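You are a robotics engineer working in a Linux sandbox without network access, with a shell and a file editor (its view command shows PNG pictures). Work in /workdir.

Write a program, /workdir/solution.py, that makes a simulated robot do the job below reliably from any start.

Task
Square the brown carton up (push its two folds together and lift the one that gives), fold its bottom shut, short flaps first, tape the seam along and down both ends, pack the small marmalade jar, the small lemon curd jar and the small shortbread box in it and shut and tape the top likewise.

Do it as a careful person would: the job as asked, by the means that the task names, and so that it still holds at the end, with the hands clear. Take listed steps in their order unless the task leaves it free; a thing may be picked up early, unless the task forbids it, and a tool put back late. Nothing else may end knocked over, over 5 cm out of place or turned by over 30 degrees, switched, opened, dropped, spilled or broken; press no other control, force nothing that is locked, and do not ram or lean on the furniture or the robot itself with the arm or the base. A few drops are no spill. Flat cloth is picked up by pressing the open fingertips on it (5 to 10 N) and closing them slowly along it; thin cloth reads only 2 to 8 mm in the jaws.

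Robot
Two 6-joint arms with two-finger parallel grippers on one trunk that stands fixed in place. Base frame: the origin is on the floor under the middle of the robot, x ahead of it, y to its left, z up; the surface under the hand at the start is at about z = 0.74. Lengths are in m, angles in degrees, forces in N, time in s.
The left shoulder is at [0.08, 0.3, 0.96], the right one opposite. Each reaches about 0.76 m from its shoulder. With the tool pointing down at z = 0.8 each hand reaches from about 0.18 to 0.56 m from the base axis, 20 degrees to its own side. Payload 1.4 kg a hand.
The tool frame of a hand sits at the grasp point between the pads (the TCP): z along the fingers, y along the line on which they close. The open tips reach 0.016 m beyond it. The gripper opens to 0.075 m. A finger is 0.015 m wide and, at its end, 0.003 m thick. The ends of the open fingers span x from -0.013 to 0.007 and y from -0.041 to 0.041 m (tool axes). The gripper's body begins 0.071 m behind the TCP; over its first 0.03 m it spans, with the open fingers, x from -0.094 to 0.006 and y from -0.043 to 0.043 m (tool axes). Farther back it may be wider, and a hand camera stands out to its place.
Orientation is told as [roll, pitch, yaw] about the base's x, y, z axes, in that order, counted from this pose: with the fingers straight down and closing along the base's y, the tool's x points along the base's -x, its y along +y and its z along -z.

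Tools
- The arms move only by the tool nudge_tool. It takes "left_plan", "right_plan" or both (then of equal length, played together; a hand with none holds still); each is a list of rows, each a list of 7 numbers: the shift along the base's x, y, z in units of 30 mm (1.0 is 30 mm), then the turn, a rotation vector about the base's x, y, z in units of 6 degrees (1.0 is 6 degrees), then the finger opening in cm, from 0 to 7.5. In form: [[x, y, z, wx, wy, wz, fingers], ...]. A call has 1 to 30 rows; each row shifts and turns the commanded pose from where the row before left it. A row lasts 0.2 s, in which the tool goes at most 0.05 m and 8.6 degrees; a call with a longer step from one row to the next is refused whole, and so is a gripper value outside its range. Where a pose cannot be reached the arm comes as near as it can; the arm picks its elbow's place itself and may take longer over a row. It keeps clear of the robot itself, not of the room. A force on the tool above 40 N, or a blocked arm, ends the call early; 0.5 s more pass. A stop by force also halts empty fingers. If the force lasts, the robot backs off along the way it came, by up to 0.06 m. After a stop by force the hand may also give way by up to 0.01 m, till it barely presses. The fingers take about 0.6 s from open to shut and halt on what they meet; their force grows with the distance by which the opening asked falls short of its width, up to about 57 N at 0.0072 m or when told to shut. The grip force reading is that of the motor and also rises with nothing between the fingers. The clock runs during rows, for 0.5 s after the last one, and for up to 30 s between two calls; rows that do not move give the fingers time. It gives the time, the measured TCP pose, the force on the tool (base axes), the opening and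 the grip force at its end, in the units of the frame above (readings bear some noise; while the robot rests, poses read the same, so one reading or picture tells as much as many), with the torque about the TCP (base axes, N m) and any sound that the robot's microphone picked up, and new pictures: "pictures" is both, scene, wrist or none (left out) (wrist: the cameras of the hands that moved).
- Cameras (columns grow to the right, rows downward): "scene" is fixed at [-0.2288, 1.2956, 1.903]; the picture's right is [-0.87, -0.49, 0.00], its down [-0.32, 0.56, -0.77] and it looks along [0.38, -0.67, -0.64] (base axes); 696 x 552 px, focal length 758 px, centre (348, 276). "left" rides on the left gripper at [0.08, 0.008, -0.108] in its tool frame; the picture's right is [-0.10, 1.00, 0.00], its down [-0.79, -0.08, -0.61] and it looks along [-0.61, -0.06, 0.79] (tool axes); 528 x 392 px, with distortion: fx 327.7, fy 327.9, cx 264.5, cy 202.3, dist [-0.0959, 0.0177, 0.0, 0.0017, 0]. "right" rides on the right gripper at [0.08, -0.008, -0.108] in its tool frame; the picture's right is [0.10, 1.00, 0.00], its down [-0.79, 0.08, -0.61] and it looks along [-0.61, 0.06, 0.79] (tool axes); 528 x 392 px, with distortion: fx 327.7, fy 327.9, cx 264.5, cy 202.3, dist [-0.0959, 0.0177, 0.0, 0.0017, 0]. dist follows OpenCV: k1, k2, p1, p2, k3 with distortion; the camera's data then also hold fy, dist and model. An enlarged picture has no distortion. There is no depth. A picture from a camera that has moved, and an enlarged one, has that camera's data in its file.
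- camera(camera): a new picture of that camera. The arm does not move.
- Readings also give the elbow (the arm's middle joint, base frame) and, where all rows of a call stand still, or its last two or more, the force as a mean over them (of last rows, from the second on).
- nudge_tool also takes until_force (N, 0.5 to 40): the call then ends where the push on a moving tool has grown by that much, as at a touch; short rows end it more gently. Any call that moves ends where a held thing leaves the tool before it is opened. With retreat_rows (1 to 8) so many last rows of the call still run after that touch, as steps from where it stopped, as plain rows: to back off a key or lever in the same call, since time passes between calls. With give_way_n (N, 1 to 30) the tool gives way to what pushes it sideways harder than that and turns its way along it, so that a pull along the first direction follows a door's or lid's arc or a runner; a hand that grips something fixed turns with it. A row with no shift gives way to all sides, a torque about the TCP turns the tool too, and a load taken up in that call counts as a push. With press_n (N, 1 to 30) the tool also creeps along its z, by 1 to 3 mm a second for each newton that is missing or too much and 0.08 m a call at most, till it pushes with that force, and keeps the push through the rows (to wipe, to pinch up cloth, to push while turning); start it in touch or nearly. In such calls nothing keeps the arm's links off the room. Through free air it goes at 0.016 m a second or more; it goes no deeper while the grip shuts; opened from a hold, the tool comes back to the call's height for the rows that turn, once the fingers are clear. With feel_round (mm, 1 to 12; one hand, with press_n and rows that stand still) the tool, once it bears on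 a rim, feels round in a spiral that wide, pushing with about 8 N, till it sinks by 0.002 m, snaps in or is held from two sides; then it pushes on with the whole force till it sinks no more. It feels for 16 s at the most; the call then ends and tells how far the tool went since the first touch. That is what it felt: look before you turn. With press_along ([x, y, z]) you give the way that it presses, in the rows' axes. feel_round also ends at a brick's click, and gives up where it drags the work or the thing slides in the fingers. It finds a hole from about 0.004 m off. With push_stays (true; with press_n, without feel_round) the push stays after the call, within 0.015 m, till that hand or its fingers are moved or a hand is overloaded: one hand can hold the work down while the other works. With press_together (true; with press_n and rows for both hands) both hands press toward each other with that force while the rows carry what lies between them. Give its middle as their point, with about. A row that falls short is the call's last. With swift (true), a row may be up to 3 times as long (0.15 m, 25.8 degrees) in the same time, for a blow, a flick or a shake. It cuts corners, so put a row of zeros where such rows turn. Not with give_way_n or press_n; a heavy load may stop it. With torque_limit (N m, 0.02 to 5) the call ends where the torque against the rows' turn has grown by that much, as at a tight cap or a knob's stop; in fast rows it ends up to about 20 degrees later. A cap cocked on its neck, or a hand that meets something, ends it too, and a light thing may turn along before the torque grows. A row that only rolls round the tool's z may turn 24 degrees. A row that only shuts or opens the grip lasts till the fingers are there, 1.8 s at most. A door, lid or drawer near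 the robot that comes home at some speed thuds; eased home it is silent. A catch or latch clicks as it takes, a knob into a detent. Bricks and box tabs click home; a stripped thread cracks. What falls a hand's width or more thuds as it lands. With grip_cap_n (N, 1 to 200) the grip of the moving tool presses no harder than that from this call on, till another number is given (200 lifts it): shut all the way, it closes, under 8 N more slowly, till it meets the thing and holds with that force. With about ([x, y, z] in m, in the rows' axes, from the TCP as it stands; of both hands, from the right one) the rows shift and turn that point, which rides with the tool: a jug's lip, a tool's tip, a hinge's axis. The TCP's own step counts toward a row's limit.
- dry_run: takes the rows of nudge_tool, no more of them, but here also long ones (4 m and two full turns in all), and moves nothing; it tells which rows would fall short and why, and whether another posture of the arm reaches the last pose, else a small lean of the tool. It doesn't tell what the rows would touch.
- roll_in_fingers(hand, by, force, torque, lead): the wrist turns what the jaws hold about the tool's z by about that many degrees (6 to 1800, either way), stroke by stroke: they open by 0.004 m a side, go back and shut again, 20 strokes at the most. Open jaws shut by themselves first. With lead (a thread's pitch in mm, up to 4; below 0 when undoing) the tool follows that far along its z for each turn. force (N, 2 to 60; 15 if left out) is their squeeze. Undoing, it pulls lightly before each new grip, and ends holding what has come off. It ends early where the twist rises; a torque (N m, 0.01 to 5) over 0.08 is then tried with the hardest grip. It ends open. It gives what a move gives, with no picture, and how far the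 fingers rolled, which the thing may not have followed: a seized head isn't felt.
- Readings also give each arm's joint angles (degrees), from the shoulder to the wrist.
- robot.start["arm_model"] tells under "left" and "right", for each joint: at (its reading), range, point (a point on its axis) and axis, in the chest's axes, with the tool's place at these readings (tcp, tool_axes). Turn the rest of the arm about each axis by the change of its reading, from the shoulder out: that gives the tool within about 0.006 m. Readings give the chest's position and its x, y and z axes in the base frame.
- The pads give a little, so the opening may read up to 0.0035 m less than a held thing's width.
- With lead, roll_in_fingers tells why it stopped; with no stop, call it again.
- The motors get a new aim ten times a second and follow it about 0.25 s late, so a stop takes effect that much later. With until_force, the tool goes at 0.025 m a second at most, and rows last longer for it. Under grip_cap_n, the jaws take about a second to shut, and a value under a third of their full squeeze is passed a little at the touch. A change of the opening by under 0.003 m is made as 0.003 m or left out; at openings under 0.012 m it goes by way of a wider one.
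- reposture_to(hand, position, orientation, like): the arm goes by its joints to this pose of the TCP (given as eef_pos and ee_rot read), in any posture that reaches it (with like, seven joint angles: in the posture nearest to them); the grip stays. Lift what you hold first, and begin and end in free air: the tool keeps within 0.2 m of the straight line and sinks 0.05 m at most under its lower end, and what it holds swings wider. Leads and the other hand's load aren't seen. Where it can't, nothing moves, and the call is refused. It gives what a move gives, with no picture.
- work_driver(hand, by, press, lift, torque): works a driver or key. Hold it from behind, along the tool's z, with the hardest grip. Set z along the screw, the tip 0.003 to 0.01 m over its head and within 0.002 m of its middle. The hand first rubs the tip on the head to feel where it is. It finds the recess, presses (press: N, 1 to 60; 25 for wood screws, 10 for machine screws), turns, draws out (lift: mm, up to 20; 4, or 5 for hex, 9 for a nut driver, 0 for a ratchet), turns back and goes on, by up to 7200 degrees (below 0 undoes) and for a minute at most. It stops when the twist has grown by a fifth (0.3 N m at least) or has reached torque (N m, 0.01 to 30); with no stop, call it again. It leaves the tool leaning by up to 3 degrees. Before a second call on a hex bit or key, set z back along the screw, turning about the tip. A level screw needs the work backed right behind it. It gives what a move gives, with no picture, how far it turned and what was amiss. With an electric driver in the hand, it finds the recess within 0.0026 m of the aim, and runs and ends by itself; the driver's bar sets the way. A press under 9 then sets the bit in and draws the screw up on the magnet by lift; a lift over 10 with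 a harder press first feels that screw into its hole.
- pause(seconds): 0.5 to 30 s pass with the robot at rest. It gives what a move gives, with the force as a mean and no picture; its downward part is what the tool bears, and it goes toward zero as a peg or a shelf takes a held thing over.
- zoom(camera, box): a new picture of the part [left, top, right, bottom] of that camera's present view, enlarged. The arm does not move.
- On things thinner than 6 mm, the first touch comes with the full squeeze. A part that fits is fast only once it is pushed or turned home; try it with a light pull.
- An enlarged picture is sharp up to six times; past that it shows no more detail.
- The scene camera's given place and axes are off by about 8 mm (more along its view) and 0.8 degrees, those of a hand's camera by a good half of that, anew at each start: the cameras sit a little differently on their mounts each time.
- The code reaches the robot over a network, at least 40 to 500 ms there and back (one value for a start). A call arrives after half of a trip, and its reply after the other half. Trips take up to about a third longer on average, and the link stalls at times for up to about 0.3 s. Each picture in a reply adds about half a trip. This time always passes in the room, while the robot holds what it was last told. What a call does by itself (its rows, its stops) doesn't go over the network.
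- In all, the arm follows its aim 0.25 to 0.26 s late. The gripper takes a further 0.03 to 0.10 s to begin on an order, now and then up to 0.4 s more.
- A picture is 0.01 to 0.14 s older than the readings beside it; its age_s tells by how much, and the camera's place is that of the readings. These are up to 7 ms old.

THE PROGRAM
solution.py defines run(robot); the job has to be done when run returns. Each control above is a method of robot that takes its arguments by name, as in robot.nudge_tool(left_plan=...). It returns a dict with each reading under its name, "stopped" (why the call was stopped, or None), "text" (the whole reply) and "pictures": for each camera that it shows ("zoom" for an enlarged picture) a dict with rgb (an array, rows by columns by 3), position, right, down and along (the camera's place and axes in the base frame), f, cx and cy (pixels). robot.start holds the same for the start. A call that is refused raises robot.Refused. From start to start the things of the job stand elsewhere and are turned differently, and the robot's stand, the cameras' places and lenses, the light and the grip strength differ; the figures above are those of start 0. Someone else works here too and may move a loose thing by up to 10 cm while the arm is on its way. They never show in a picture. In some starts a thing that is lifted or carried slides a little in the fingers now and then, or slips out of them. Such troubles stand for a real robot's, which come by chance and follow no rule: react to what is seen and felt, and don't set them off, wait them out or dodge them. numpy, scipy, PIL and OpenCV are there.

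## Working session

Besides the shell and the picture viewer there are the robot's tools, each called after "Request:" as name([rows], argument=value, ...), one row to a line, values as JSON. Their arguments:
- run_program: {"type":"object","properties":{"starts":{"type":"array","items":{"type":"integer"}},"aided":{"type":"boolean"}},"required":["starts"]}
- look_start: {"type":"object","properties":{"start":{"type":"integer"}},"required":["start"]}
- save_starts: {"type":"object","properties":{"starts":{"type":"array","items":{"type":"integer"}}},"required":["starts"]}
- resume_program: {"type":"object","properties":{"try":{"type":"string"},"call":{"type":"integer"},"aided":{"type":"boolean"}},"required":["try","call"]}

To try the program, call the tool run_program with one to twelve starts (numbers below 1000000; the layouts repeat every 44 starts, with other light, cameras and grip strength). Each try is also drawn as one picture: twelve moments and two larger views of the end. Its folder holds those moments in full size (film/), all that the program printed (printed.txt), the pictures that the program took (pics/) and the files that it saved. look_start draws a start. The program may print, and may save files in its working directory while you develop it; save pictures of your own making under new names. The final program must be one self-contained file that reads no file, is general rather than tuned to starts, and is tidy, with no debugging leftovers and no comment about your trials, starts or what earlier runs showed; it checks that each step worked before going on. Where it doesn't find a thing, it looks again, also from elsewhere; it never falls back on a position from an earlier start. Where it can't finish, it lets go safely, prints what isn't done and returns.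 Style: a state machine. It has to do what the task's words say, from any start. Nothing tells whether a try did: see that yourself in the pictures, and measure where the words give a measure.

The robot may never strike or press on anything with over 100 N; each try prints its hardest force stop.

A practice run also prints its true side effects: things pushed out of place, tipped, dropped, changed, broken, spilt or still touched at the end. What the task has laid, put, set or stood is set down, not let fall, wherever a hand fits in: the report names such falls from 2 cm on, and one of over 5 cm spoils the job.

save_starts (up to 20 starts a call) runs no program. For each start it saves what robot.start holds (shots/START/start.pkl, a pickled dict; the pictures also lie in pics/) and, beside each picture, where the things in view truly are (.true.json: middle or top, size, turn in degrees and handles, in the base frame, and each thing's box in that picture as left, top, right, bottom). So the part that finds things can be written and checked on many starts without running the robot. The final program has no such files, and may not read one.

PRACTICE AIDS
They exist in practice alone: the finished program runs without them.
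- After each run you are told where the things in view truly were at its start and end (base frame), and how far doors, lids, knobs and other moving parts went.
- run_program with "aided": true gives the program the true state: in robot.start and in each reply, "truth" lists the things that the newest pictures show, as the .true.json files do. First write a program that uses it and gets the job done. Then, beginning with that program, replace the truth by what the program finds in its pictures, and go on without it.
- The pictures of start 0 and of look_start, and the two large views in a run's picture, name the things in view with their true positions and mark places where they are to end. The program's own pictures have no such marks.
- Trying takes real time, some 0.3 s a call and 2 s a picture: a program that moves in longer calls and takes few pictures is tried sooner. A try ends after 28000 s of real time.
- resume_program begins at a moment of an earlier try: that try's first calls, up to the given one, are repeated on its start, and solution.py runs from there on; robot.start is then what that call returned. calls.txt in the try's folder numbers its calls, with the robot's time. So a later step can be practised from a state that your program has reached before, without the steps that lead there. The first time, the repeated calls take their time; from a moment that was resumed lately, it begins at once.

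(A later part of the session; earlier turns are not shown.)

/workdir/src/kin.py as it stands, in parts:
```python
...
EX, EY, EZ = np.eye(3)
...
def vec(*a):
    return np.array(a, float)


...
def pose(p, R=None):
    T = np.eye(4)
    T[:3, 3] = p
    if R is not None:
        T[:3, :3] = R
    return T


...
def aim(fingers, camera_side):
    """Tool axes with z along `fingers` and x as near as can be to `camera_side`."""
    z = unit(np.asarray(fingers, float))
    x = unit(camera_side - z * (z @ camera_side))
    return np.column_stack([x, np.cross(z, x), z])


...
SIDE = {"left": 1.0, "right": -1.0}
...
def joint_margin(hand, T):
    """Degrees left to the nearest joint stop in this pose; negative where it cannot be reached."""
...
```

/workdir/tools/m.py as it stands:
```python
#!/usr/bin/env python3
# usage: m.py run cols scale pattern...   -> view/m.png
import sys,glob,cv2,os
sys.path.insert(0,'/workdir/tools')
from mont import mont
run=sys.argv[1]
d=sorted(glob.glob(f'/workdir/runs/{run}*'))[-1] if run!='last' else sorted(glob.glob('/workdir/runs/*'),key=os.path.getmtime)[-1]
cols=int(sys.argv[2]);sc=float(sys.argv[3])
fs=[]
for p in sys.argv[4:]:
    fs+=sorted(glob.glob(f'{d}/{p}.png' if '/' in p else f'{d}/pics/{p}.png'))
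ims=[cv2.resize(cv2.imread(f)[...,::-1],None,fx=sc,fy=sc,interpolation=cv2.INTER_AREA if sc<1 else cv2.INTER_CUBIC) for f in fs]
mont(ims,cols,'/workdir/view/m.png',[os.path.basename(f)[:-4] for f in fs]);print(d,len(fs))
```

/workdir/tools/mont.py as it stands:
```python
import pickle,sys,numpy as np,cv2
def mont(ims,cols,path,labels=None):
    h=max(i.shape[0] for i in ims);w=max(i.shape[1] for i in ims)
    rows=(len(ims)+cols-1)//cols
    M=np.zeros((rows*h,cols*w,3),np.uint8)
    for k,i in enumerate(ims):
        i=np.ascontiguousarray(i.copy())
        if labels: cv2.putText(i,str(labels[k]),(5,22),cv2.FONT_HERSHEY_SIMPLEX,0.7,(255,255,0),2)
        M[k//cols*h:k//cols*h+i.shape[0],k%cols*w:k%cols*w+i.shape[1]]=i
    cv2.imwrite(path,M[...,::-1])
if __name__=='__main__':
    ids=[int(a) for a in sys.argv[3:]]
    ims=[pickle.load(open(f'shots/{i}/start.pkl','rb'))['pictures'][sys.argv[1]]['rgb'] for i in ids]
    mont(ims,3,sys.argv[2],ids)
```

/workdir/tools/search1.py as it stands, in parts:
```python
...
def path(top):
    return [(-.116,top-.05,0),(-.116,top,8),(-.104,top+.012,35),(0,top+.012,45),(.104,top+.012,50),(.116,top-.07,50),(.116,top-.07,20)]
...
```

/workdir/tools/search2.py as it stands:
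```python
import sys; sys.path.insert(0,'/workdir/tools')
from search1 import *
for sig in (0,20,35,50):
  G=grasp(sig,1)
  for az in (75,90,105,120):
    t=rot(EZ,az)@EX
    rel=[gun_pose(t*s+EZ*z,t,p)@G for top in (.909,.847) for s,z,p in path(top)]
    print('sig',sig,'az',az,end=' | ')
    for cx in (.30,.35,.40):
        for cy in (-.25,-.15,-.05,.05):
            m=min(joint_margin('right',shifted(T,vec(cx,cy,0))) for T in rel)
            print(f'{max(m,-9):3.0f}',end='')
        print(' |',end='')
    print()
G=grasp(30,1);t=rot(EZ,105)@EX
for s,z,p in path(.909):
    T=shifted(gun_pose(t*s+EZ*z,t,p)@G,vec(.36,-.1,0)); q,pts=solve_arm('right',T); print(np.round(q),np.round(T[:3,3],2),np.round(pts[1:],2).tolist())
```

```bash
cd /workdir; ./L; python3 tools/m.py last 3 0.65 '*zoom'; ls runs | tail -2; tail -3 $(ls -dt runs/* | head -1)/calls.txt
```

```text
pre 48.5/66 l tip=[434 190 812] e=[-1  0 -2] de=[0 1 0] F=[-2  0  3] w=0.0
pre 48.5/66 r tip=[414 -69 815] e=[1 1 1] de=[0 0 0] F=[-5 -3  4] w=0.0
clamp 50.2/68 l tip=[430 154 812] e=[-3 -7 -2] de=[ 0  0 -1] F=[ 7  4 -5] w=0.0
clamp 50.2/68 r tip=[417 -34 825] e=[ 2  8 11] de=[ 1 -2  1] F=[-5 -5  5] w=0.0
   truth: bb=0 bt=0 bw=118 fb=0 ft=0 lb=0 lt=0 lw=62 rb=-0 | carton [427  66 771] y-94.0 t17
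turned 57.0/76 l tip=[386  85 884] e=[  6 -17  14] de=[-5 -1  2] F=[-2 -1  4] w=0.0
turned 57.0/76 r tip=[382 -88 877] e=[ 2 14  7] de=[ 3 -1  0] F=[0 2 3] w=0.0
   truth: bb=0 bt=0 bw=145 fb=0 ft=0 lb=0 lt=0 lw=35 rb=-0 | carton [423 169 742] y-92.0 t0
down 61.3/83 l tip=[386 158 933] e=[ 6 -2  0] de=[ 0 -2  0] F=[8 2 0] w=0.0
down 61.3/83 r tip=[ 385 -158  929] e=[ 5  2 -4] de=[ 0 -1  0] F=[ 9 -2  0] w=0.0
   truth: bb=0 bt=0 bw=132 fb=0 ft=0 lb=0 lt=0 lw=48 rb=-0 | carton [420 206 742] y-88.0 t0
{'name': 'brown carton', 'centre': [0.42, 0.206, 0.742], 'size': [0.2, 0.091, 0.004], 'yaw': -88.0, 'tilt': 0, 'foot_top_z': [0.74, 0.743]}
{'name': 'small marmalade jar', 'centre': [0.397, 0.376, 0.771], 'size': [0.052, 0.052, 0.062], 'yaw': 36.0, 'tilt': 0, 'foot_top_z': [0.74, 0.802]}
{'name': 'brown carton inside', 'top': [0.38, 0.205, 0.813], 'size': [0.188, 0.128], 'yaw': -88.0}
{'name': 'small lemon curd jar', 'centre': [0.524, 0.442, 0.771], 'size': [0.052, 0.052, 0.062], 'yaw': 104.0, 'tilt': 0, 'foot_top_z': [0.74, 0.802]}
{'name': 'small shortbread box', 'centre': [0.574, -0.13, 0.76], 'size': [0.11, 0.05, 0.04], 'yaw': 68.0, 'tilt': 0, 'foot_top_z': [0.74, 0.78]}
{'name': 'brown carton back wall', 'centre': [0.423, 0.113, 0.85], 'moves': 'turns', 'axis': [-1.0, -0.04, 0.0], 'pivot': [0.427, 0.014, 0.848], 'now': 131.6, 'shut_open': [90.0, 0.0]}
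{'name': 'brown carton back bottom flap', 'centre': [0.342, 0.11, 0.85], 'handles': [[0.316, 0.077, 0.85]], 'moves': 'turns', 'axis': [0.04, -1.0, 0.0], 'pivot': [0.378, 0.112, 0.85], 'now': 0.0, 'shut_open': [90.0, 0.0]}
{'name': 'brown carton back top flap', 'centre': [0.505, 0.117, 0.85], 'handles': [[0.532, 0.118, 0.85]], 'moves': 'turns', 'axis': [-0.04, 1.0, 0.0], 'pivot': [0.469, 0.115, 0.85], 'now': 0.0, 'shut_open': [90.0, 0.0]}
{'name': 'brown carton left wall', 'centre': [0.417, 0.261, 0.797], 'moves': 'turns', 'axis': [-1.0, -0.04, 0.0], 'pivot': [0.419, 0.213, 0.848], 'now': 48.4, 'shut_open': [90.0, 0.0]}
{'name': 'brown carton left bottom flap', 'centre': [0.34, 0.258, 0.797], 'handles': [[0.313, 0.242, 0.814]], 'moves': 'turns', 'axis': [0.03, -0.66, 0.75], 'pivot': [0.376, 0.259, 0.797], 'now': 0.0, 'shut_open': [90.0, 0.0]}
{'name': 'brown carton right bottom flap', 'centre': [0.348, 0.055, 0.795], 'handles': [[0.32, 0.069, 0.778]], 'moves': 'turns', 'axis': [-0.03, 0.66, -0.75], 'pivot': [0.384, 0.057, 0.795], 'now': -0.0, 'shut_open': [90.0, 0.0]}
{'name': 'brown carton left top flap', 'centre': [0.495, 0.264, 0.797], 'handles': [[0.522, 0.265, 0.797]], 'moves': 'turns', 'axis': [-0.03, 0.66, -0.75], 'pivot': [0.459, 0.263, 0.797], 'now': 0.0, 'shut_open': [90.0, 0.0]}
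{'name': 'brown carton front bottom flap', 'centre': [0.338, 0.203, 0.742], 'handles': [[0.31, 0.234, 0.742]], 'moves': 'turns', 'axis': [-0.04, 1.0, 0.0], 'pivot': [0.374, 0.204, 0.742], 'now': 0.0, 'shut_open': [90.0, 0.0]}
{'name': 'brown carton front top flap', 'centre': [0.501, 0.21, 0.742], 'handles': [[0.528, 0.211, 0.742]], 'moves': 'turns', 'axis': [0.04, -1.0, 0.0], 'pivot': [0.465, 0.208, 0.742], 'now': 0.1, 'shut_open': [90.0, 0.0]}
{'name': 'red tape gun', 'centre': [0.532, -0.289, 0.769], 'size': [0.307, 0.125, 0.058], 'yaw': 3.0, 'tilt': 0, 'foot_top_z': [0.74, 0.798], 'handles': [[0.44, -0.312, 0.769]]}
{'name': 'carton leaflet', 'centre': [0.8, 0.104, 0.873], 'size': [0.42, 0.193, 0.265], 'yaw': -92.0, 'tilt': 0, 'foot_top_z': [0.74, 1.005]}
MARK stand call 39
/workdir/runs/021_start17 3
020_start17
021_start17
37 61.3 s nudge_tool
38 61.5 s zoom
39 62.7 s pause
```

View /workdir/view/m.png

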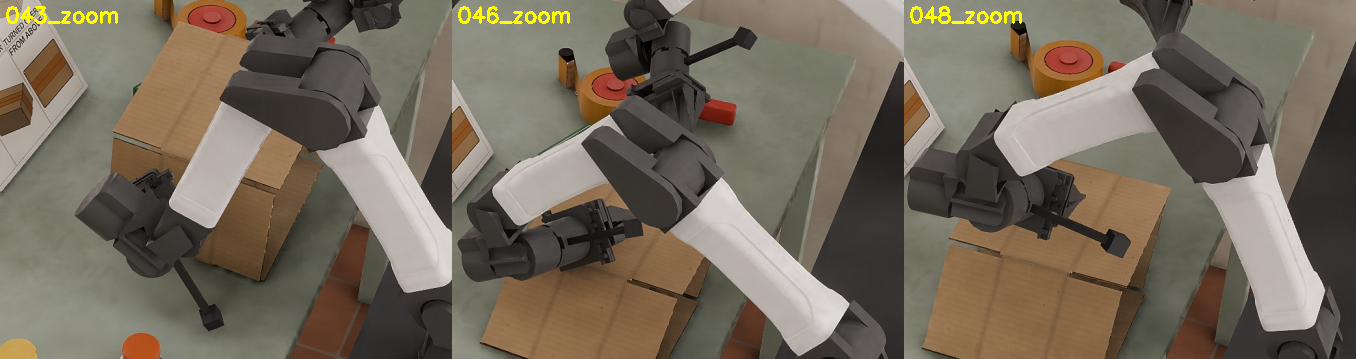

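```bash
cd /workdir
cat > tools/search4.py <<'EOF'
import sys; sys.path.insert(0,'/workdir/src')
from kin import *
def P(hand,x,y,z,psi):
    s=math.radians(psi); return pose(vec(x,y,z),aim(vec(math.sin(s),0,-math.cos(s)),EY*SIDE[hand]))
for x,z in ((.2,.9),(.3,.9),(.2,1.01),(.3,1.01),(.38,.99),(.44,.955)):
  for y in (-.1,0,.1):
    print(x,z,y,end=' : ')
    for psi in range(-10,81,10): print(f'{max(-9,joint_margin("right",P("right",x,y,z,psi))):4.0f}',end='')
    print()
EOF
python3 tools/search4.py
```

```text
0.2 0.9 -0.1 :   25  31  36  40  44  42  38  28  18   9
0.2 0.9 0 :   20  26  31  35  38  41  38  28  18   9
0.2 0.9 0.1 :    5  12  17  22  25  28  30  28  18   8
0.3 0.9 -0.1 :   19  28  37  46  50  44  37  32  25  18
0.3 0.9 0 :   11  20  29  37  45  51  41  31  22  14
0.3 0.9 0.1 :   -9  -9  11  21  29  38  40  30  21  12
0.2 1.01 -0.1 :    0   6  11  15  18  21  22  23  18   9
0.2 1.01 0 :   -5   1   6  10  14  17  20  21  18   9
0.2 1.01 0.1 :   -9  -9  -9  -9  -2   3   7   9   9   1
0.3 1.01 -0.1 :   -6   3  12  21  29  38  44  34  25  18
0.3 1.01 0 :   -9  -7   4  13  21  30  39  31  22  14
0.3 1.01 0.1 :   -9  -9  -9  -9  -1  12  23  30  21  12
0.38 0.99 -0.1 :   -9   2  14  26  38  50  51  43  37  31
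0.38 0.99 0 :   -9  -9   1  15  27  40  46  38  30  24
0.38 0.99 0.1 :   -9  -9  -9  -9  -9  16  33  34  26  20
0.44 0.955 -0.1 :   -9   1  17  32  46  60  56  49  42  34
0.44 0.955 0 :   -9  -9  -9  18  33  48  50  42  36  32
0.44 0.955 0.1 :   -9  -9  -9  -9  -9   9  30  38  31  26
```

```bash
cd /workdir && ls && cat mk.sh && cat src/kin.py
```

```text
L
__pycache__
exp
mk.sh
pics
runs
shots
solution.py
src
start0
tools
view
#!/bin/bash
cat src/kin.py src/motion.py src/dev.py "$@" > solution.py; python3 -m py_compile solution.py; grep -n "while " solution.py; date
import math

import cv2
import numpy as np
from scipy.optimize import least_squares
from scipy.spatial.transform import Rotation

# ---------------------------------------------------------------- geometry

EX, EY, EZ = np.eye(3)
DOWN = np.diag([-1.0, 1.0, -1.0])
HANDS = ("left", "right")


def vec(*a):
    return np.array(a, float)


def unit(v):
    return v / np.linalg.norm(v)


def rot(axis, deg):
    return Rotation.from_rotvec(unit(np.asarray(axis, float)) * math.radians(deg)).as_matrix()


def rotvec(R):
    return Rotation.from_matrix(R).as_rotvec(degrees=True)


def from_rotvec(w):
    return Rotation.from_rotvec(w, degrees=True).as_matrix()


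def wrap(a, period=360.0):
    return (a + period / 2) % period - period / 2


def pose(p, R=None):
    T = np.eye(4)
    T[:3, 3] = p
    if R is not None:
        T[:3, :3] = R
    return T


def shifted(T, d):
    return pose(T[:3, 3] + d, T[:3, :3])


def turned(T, point, axis, deg):
    R = rot(axis, deg)
    return pose(point + R @ (T[:3, 3] - point), R @ T[:3, :3])


def apply(T, pts):
    return np.asarray(pts, float) @ T[:3, :3].T + T[:3, 3]


def blend(A, B, t):
    w = rotvec(B[:3, :3] @ A[:3, :3].T)
    return pose(A[:3, 3] + t * (B[:3, 3] - A[:3, 3]), from_rotvec(t * w) @ A[:3, :3])


def apart(A, B):
    """Distance and angle between two poses."""
    return (np.linalg.norm(A[:3, 3] - B[:3, 3]), np.linalg.norm(rotvec(A[:3, :3] @ B[:3, :3].T)))


def aim(fingers, camera_side):
    """Tool axes with z along `fingers` and x as near as can be to `camera_side`."""
    z = unit(np.asarray(fingers, float))
    x = unit(camera_side - z * (z @ camera_side))
    return np.column_stack([x, np.cross(z, x), z])


def downward(yaw=0.0):
    return rot(EZ, yaw) @ DOWN


# ---------------------------------------------------------------- arm kinematics

SIDE = {"left": 1.0, "right": -1.0}
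JOINT_RANGE = np.array([[-148, 173], [-88, 118], [2, 175], [-88, 88], [2, 178], [-118, 118]], float)
UPPER_ARM, FOREARM, WRIST_DROP = 0.264, math.hypot(0.245, 0.06), 0.074
FOREARM_BEND = math.atan2(0.06, 0.245)
WRIST_IN_TOOL = vec(-0.044, 0.0, -0.1664)


def solve_arm(hand, T):
    """Joint angles for a tool pose, with the places of shoulder, elbow and wrist; None if out of reach."""
    R = T[:3, :3]
    wrist = T[:3, 3] + R @ WRIST_IN_TOOL
    foot = vec(0.06, 0.3 * SIDE[hand], 0.96)
    d = wrist - foot
    q1 = math.atan2(d[1], d[0])
    out, across = vec(math.cos(q1), math.sin(q1), 0), vec(-math.sin(q1), math.cos(q1), 0)
    z = R[:, 2]
    sideways = math.asin(max(-1.0, min(1.0, z @ across)))
    pitch = math.atan2(-(z @ out), -z[2])
    r = d @ out - 0.02 + WRIST_DROP * math.sin(pitch)
    h = d[2] + WRIST_DROP * math.cos(pitch)
    c = (r * r + h * h - UPPER_ARM ** 2 - FOREARM ** 2) / (2 * UPPER_ARM * FOREARM)
    if abs(c) > 1:
        return None
    bend = math.acos(c)
    q2 = math.atan2(r, h) - math.atan2(FOREARM * math.sin(bend), UPPER_ARM + FOREARM * math.cos(bend))
    q3 = bend + FOREARM_BEND
    q4 = math.pi + pitch - q2 - q3
    x0 = -out * math.cos(pitch) + EZ * math.sin(pitch)
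    roll = math.atan2(np.cross(x0, R[:, 0]) @ z, x0 @ R[:, 0])
    s = SIDE[hand]
    q = np.degrees([-s * q1, q2, q3, q4, math.pi / 2 + s * sideways, -s * roll])
    shoulder = foot + 0.02 * out
    elbow = shoulder + UPPER_ARM * (out * math.sin(q2) + EZ * math.cos(q2))
    return q, np.array([shoulder, elbow, shoulder + r * out + h * EZ, wrist])


def joint_margin(hand, T):
    """Degrees left to the nearest joint stop in this pose; negative where it cannot be reached."""
    found = solve_arm(hand, T)
    if found is None:
        return -90.0
    q = found[0]
    return float(min((q - JOINT_RANGE[:, 0]).min(), (JOINT_RANGE[:, 1] - q).min(), q[2] - 25))


def read_pose(reply, hand):
    R = Rotation.from_euler("xyz", reply[hand + "_ee_rot"], degrees=True).as_matrix() @ DOWN
    return pose(reply[hand + "_eef_pos"], R)


def arm_frames(hand, q):
    """Tool pose for joint angles, with a point on each joint's axis and that axis."""
    s = SIDE[hand]
    R = rot(EZ, -s * q[0])
    p = vec(0.06, 0.3 * s, 0.96)
    points, axes = [p], [-s * EZ]
    links = ((vec(0.02, 0, 0), EY, q[1]), (vec(0, 0, UPPER_ARM), EY, q[2] - 90), (vec(0.245, 0, 0.06), EY, q[3] - 90),
             (vec(0, 0, -WRIST_DROP), s * EX, q[4] - 90), (np.zeros(3), s * EZ, q[5]))
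    for offset, axis, angle in links:
        p = p + R @ offset
        points.append(p)
        axes.append(R @ axis)
        R = R @ rot(axis, angle)
    R = R @ DOWN
    return pose(p - R @ WRIST_IN_TOOL, R), np.array(points), np.array(axes)


def jacobian(hand, q):
    T, points, axes = arm_frames(hand, q)
    return np.vstack([np.cross(axes, T[:3, 3] - points).T, axes.T])
```

```bash
cd /workdir && cat src/motion.py && cat src/dev.py && cat exp/e9.py && cat exp/f1.py
```

```text
# ---------------------------------------------------------------- moving the arms

class Trouble(Exception):
    """A step cannot go on as planned."""


TIP = 0.016
JOINT_LAG = vec(0.4, 1.1, 1.0, 1.2, 1.4, 1.0)
JOINT_STIFFNESS = vec(80, 80, 80, 10, 10, 10)


def lean(toward, deg):
    return -EZ * math.cos(math.radians(deg)) + toward * math.sin(math.radians(deg))


def tip(p, R):
    """The tool pose that puts the fingertips at p."""
    return pose(p - R[:, 2] * TIP, R)


def tip_of(T):
    return T[:3, 3] + T[:3, 2] * TIP


class Arm:
    """One arm: where it is wanted, what it was told, and how far each joint must be led against its friction."""

    def __init__(self, hand, reply):
        self.hand = hand
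        self.grip = min(7.5, round(reply[hand + "_gripper_width"] * 100, 1))
        self.bias = np.zeros(6)
        self.lag = JOINT_LAG.copy()
        self.push_point = vec(0, 0, TIP)
        self.load, self.load_point = 0.0, np.zeros(3)
        self.forget(read_pose(reply, hand))

    def forget(self, T):
        self.goal, self.told = T, T
        self.q = self.joints(T)
        self.way = np.zeros(6)
        self.trim = np.zeros(6)
        self.run = np.zeros(6)
        self.push = np.zeros(3)

    def joints(self, T):
        found = solve_arm(self.hand, T)
        if found is None:
            raise Trouble(f"the {self.hand} hand cannot reach {np.round(T[:3, 3], 3)}")
        return found[0]

    def order(self):
        R, weight = self.goal[:3, :3], self.load * EZ
        wrench = np.r_[self.push + weight, np.cross(R @ self.push_point, self.push) + np.cross(R @ self.load_point, weight)]
        give = np.degrees(jacobian(self.hand, self.q).T @ wrench / JOINT_STIFFNESS)
        q = self.q + self.bias + self.way * self.lag + self.trim + give
        return arm_frames(self.hand, np.clip(q, JOINT_RANGE[:, 0] + 0.5, JOINT_RANGE[:, 1] - 0.5))[0]

    def head_for(self, T, push):
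        """The order that brings the arm one step on, to T, pushing there with the given force."""
        q = self.joints(T)
        dq = q - self.q
        self.run = np.where(self.run * dq >= 0, self.run + dq, dq)
        flips = (np.abs(self.run) > 0.15) & (np.sign(self.run) != self.way)
        self.way = np.where(flips, np.sign(self.run), self.way)
        self.trim[flips] = 0
        self.q, self.goal, self.push = q, T, push
        return self.order()

    def learn(self, T):
        """Take in how a move through free air ended."""
        short = np.clip(self.q - self.joints(T), -2, 2)
        went = np.abs(self.run) > 2.0
        self.bias += np.where(went, 0.35 * short, 0)
        self.lag = np.clip(self.lag + np.where(went, 0.25 * short * self.way, 0), 0.5 * JOINT_LAG, 1.8 * JOINT_LAG)

    def correct(self, T):
        """The order that takes up what is left between T and the goal."""
        short = self.q - self.joints(T)
        off = np.abs(short) > 0.12
        back = off & (np.sign(short) != self.way)
        self.trim = np.where(back, 0, self.trim + np.where(off, short, 0))
        self.way = np.where(back, np.sign(short), self.way)
        self.run = np.where(back, 0, self.run)
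        return self.order()


class Mover:
    """Both arms, moved along paths of tool poses in the base frame."""

    def __init__(self, robot):
        self.robot = robot
        self.last = robot.start
        self.arms = {h: Arm(h, robot.start) for h in HANDS}

    def take(self, reply):
        self.last = reply
        return reply

    def at(self, hand):
        return read_pose(self.last, hand)

    def goal(self, hand):
        return self.arms[hand].goal

    def width(self, hand):
        return self.last[hand + "_gripper_width"]

    def miss(self, hand):
        """How far the fingertips are from where they were sent."""
        return tip_of(self.at(hand)) - tip_of(self.goal(hand))

    def send(self, orders, **options):
        """Play lists of orders, one for each hand; False if a call was cut short."""
        hands = list(orders)
        rows, told = {h: [] for h in hands}, {h: [self.arms[h].told] for h in hands}
        for ends in zip(*orders.values()):
            starts = [told[h][-1] for h in hands]
            gaps = np.array([apart(A, B) for A, B in zip(starts, ends)])
            n = max(1, math.ceil((gaps / (0.048, 8.3)).max()))
            for h, A, B in zip(hands, starts, ends):
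                step = [*((B[:3, 3] - A[:3, 3]) / 0.03 / n), *(rotvec(B[:3, :3] @ A[:3, :3].T) / 6 / n), self.arms[h].grip]
                rows[h] += [[float(x) for x in step]] * n
                told[h] += [blend(A, B, (i + 1) / n) for i in range(n)]
        total = len(rows[hands[0]])
        size = math.ceil(total / math.ceil(total / 30))
        for a in range(0, total, size):
            reply = self.take(self.robot.nudge_tool(**{h + "_plan": rows[h][a:a + size] for h in hands}, **options))
            if reply["stopped"] or "out of reach" in reply["text"]:
                for h in hands:
                    self.arms[h].forget(self.at(h))
                return False
            for h in hands:
                self.arms[h].told = told[h][min(total, a + size)]
        return True

    def go(self, paths, step=0.03, deg=5.5, grip=None, rest=0, free=False, **options):
        """Move hands in step through their lists of stations: poses, or pairs of a pose and a force to push with."""
        paths = {h: [s if isinstance(s, tuple) else (s, np.zeros(3)) for s in (p if isinstance(p, list) else [p])]
                 for h, p in paths.items()}
        steps = {h: [(self.goal(h), self.arms[h].push)] for h in paths}
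        for i in range(max(map(len, paths.values()))):
            legs = {h: (*steps[h][-1], *p[min(i, len(p) - 1)]) for h, p in paths.items()}
            sizes = np.array([(*apart(A, B), np.linalg.norm(g - f)) for A, f, B, g in legs.values()])
            n = max(1, math.ceil((sizes / (step, deg, 3.0)).max() - 1e-6))
            for h, (A, f, B, g) in legs.items():
                steps[h] += [(blend(A, B, t), f + t * (g - f)) for t in np.arange(1, n + 1) / n]
        for h in paths:
            for T, _ in steps[h]:
                self.arms[h].joints(T)
            if grip is not None:
                self.arms[h].grip = grip
        orders = {h: [self.arms[h].head_for(*s) for s in p[1:] + p[-1:] * rest] for h, p in steps.items()}
        done = self.send(orders, **options)
        if done and free:
            for h in paths:
                self.arms[h].learn(self.at(h))
        return done

    def settle(self, hands, within=0.002, tries=3):
        """Take up the last millimetres of a move in free air."""
        for _ in range(tries):
            off = [h for h in hands if np.linalg.norm(self.miss(h)) > within or apart(self.at(h), self.goal(h))[1] > 1.2]
            if not off:
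                return
            self.send({h: [self.arms[h].correct(self.at(h))] for h in off})

    def fingers(self, hand, opening, **options):
        self.arms[hand].grip = opening
        self.send({hand: [self.arms[hand].told] * 3}, **options)
        return self.width(hand)


# ---- dev only
import json, pickle, faulthandler, time
faulthandler.dump_traceback_later(1500, exit=True)
np.set_printoptions(precision=4, suppress=True, linewidth=200)
_t0 = time.time()
_log = open("log.txt", "w")
def log(*a):
    _log.write(" ".join(str(x) for x in a) + "\n"); _log.flush()
def save(name, obj):
    pickle.dump(obj, open(name + ".pkl", "wb"))
def mm(v): return np.round(np.asarray(v) * 1000).astype(int)

class DevMixin:
    truth = None
    def take(self, r):
        if self.truth is None: self.truth = {}
        if "left_eef_pos" in r: self.last = r
        if "truth" in r:
            self.seen = r["truth"] or []
            for t in self.seen:
                self.truth[t["name"].replace("brown ", "").replace("small ", "")] = t
        if "left_eef_pos" in r:
            extra = [l for l in r["text"].split("\n") if not l.startswith(("left_", "right_", "clock", "chest", "left joints", "right joints", "stops so far"))]
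            if extra or r["stopped"]: log("   >>", r["clock"], r["stopped"], extra)
        return r

    def show(self, tag, hands=HANDS):
        r = self.last
        for h in hands:
            T = self.at(h)
            log(f"{tag} {r['clock']}/{time.time()-_t0:.0f} {h[0]} tip={mm(tip_of(T))} e={mm(self.miss(h))} de={np.round(rotvec(T[:3,:3]@self.goal(h)[:3,:3].T)).astype(int)} F={np.round(r[h+'_ft_force']).astype(int)} w={r[h+'_gripper_width']*1000:.1f}")

    def angles(self, gun=False):
        ab = lambda n: "".join(x[0] for x in n.split()[2:])
        T = sorted(getattr(self, "seen", []), key=lambda t: t["name"])
        log("   truth:", " ".join(f"{ab(t['name'])[:2]}={t['now']:.0f}" for t in T if "now" in t),
              " ".join(f"| {t['name'][-6:]} {mm(t.get('centre', t.get('top')))} y{t.get('yaw')} t{t.get('tilt')}" for t in T
                       if t["name"] == "brown carton" or gun and "gun" in t["name"] or "tape" in t["name"] and "gun" not in t["name"]))

    def pic(self, cam, box=None):
        r = self.robot.zoom(camera=cam, box=[int(b) for b in box]) if box is not None else self.robot.camera(camera=cam)
        self.take(r)
        c = next(iter(r["pictures"].values()))
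        if cam == "scene" and box is None: self.scene_cam = c
        return c

    def zoom_at(self, p, size):
        c = getattr(self, "scene_cam", None) or self.robot.start["pictures"].get("scene") or self.pic("scene")
        d = np.asarray(p) - c["position"]
        z = d @ c["along"]
        u, v = c["cx"] + c["f"] * (d @ c["right"]) / z, c["cy"] + c["f"] * (d @ c["down"]) / z
        w = min(c["f"] * size / z / 2, 347)
        u = min(max(u, w), 696 - w); hh = w * 552 / 696; v = min(max(v, hh), 552 - hh)
        return self.pic("scene", [u - w, v - hh, u + w, v + hh])

class Counted:
    def __init__(self, robot):
        self._r, self.calls, self.start, self.Refused = robot, 0, robot.start, robot.Refused
    def __getattr__(self, name):
        f = getattr(self._r, name)
        def g(**kw):
            self.calls += 1
            return f(**kw)
        return g

class Dev(DevMixin, Mover):
    def __init__(self, robot, resume=None):
        Mover.__init__(self, Counted(robot)); self.k = {}
        if resume:
            import glob
            s = pickle.load(open(sorted(glob.glob(f"/workdir/runs/{resume[0]}*/mark_{resume[1]}.pkl"))[-1], "rb"))
            for h in HANDS: self.arms[h].__dict__.update(s["arms"][h])
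            self.robot.calls, self.truth, self.k, self.scene_cam = s["calls"], s["truth"], s["k"], s["scene"]
        self.take(robot.start)
    def mark(self, name):
        self.take(self.robot.pause(seconds=0.5))
        c = getattr(self, "scene_cam", None) or self.robot.start["pictures"].get("scene")
        save("mark_" + name, dict(arms={h: dict(a.__dict__) for h, a in self.arms.items()}, calls=self.robot.calls, truth=self.truth, k=self.k,
                                  scene={k: v for k, v in c.items() if k != "rgb"}))
        log("MARK", name, "call", self.robot.calls)
    def mv(self, left=None, right=None, **kw):
        return self.go({h: p for h, p in (("left", left), ("right", right)) if p is not None}, **kw)
def run(robot):
    d=Dev(robot)
    c=d.truth['carton']; u=rot(EZ,c['yaw'])@EX; w=np.cross(EZ,u); C=vec(c['centre'][0],c['centre'][1],0.74)
    LF=C-0.1*u; H=C+0.1*u
    RL=aim(lean(u,48),-w); RR=aim(lean(-u,35),-w)
    L0=tip(LF-0.012*u+EZ*0.02,RL); R0=tip(H+0.16*u+EZ*0.02,RR)
    d.mv(left=[shifted(L0,EZ*0.1),L0],right=[shifted(R0,EZ*0.1),R0],grip=0,free=True)
    d.settle(HANDS,0.003,1)
    d.mv(left=shifted(L0,-EZ*0.028),right=shifted(R0,-EZ*0.028),step=0.008); d.show('touch')
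    z={h:tip_of(d.at(h))[2] for h in HANDS}
    L2=tip(LF-0.012*u+EZ*(z['left']-0.74),RL)
    ang=lambda: d.truth['carton left wall']['now']
    R1=tip(H+0.16*u+EZ*(z['right']-0.74+0.005),RR)
    d.mv(left=(L2,-EZ*8),right=R1,step=0.01); d.show('set')
    d.mv(right=shifted(R1,-u*0.036),step=0.006); d.show('in')
    s=(tip_of(d.at('right'))-tip_of(R1))@u
    R2=shifted(R1,u*(s+0.006)-EZ*0.002)
    d.mv(right=R2,grip=0.8,rest=3); d.mv(right=(R2,-EZ*4)); d.show('down')
    d.mv(left=(L2,u*3-EZ*8),right=(shifted(R2,-u*0.004),-u*9-EZ*2)); d.show('F9')
    R2=shifted(R2,u*((tip_of(d.at('right'))-tip_of(R2))@u+0.002))
    def arc(th,F,r=0.14):
        b=u*r*math.cos(math.radians(th))+EZ*r*math.sin(math.radians(th))
        return shifted(R2,b-u*0.14-EZ*0.005),-unit(b+0.2*u)*F
    F=25
    d.mv(left=(L2,u*(F-4)-EZ*8),right=(R2,-u*F-EZ*2)); d.show(f'F{F}'); pass
    d.mv(right=arc(12,F),step=0.006); d.show('lift'); d.pic('right'); d.angles()
    if ang()<5: return
    d.mv(left=[(L2,u*10-EZ*8),(L2,u*6-EZ*8)],right=[arc(20,14),arc(30,9)],step=0.008); 
    d.mv(left=(L2,u*3-EZ*8),right=[arc(40,7),arc(50,6),arc(60,6)],step=0.012); 
    dn=lambda th,F: (arc(th,0)[0],-EZ*F)
    d.mv(right=[arc(70,6),arc(80,6),dn(88,6)],step=0.012); d.show('88'); d.pic('right'); d.angles()
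    d.k.update(u=u,w=w,R2=R2,L2=L2,C=C); d.mark('sq')
    d.mv(left=[shifted(L2,-u*0.02+EZ*0.02),shifted(L2,-u*0.12+EZ*0.15)]); d.show('away'); d.zoom_at(C,0.5); d.angles()
    for th in (105,120,135):
        d.mv(right=[dn(th-7,6),dn(th,6)],step=0.012); d.show(th); d.zoom_at(C,0.5); d.angles()
    d.mv(right=[dn(125,3),dn(115,2),dn(105,0),shifted(dn(95,0)[0],EZ*0.005),shifted(dn(80,0)[0],EZ*0.05)],step=0.012); d.show('back'); d.zoom_at(C,0.5); d.angles()
    d.mv(left=pose(vec(.28,.3,.96),DOWN),right=pose(vec(.28,-.3,.96),DOWN)); d.zoom_at(C,0.5); d.angles()
    d.mark('tube')
def run(robot):
    d=Dev(robot,('020','tube'))
    c=d.truth['carton']; u=rot(EZ,c['yaw'])@EX; w=np.cross(EZ,u); C=vec(c['centre'][0],c['centre'][1],0.814)+u*0.011
    S={'left':-1,'right':1}
    def clamp(h,M,u,psi,half):
        w=np.cross(EZ,u); R=rot(u,psi)@aim(lean(-S[h]*u,60),-w)
        return tip(M+S[h]*u*half,R)
    d.go({h:[shifted(clamp(h,C,u,20,0.16),EZ*0.1),clamp(h,C,u,48,0.13)] for h in HANDS},grip=0,free=True); d.settle(HANDS,0.003,2); d.show('pre')
    d.go({h:[clamp(h,C,u,48,0.104),(clamp(h,C,u,48,0.102),-S[h]*u*6)] for h in HANDS},step=0.01); d.show('clamp'); d.zoom_at(C,0.6); d.angles()
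    M=vec(0.38,0.0,0.895); u2=-EY
    path=[(C+EZ*0.04,u,45),(C+EZ*0.08,u,25),((C+EZ*0.08+M)/2,unit(u+u2),0),(M,u2,-25),(M,u2,-42),(M-EZ*0.025,u2,-42)]
    d.go({h:[(clamp(h,m,uu,psi,0.102),-S[h]*uu*6) for m,uu,psi in path] for h in HANDS},step=0.015,deg=4); d.show('turned'); d.zoom_at(M,0.6); d.angles()
    M=vec(0.38,0,0.853)
    d.go({h:[(clamp(h,M,u2,-42,0.102),-S[h]*u2*6),clamp(h,M,u2,-42,0.104),clamp(h,M,u2,-42,0.13),shifted(clamp(h,M,u2,0,0.16),EZ*0.08)] for h in HANDS},step=0.012); d.show('down'); d.zoom_at(M,0.6); d.angles()
    for t in d.seen: log(t)
    d.mark('stand')
```

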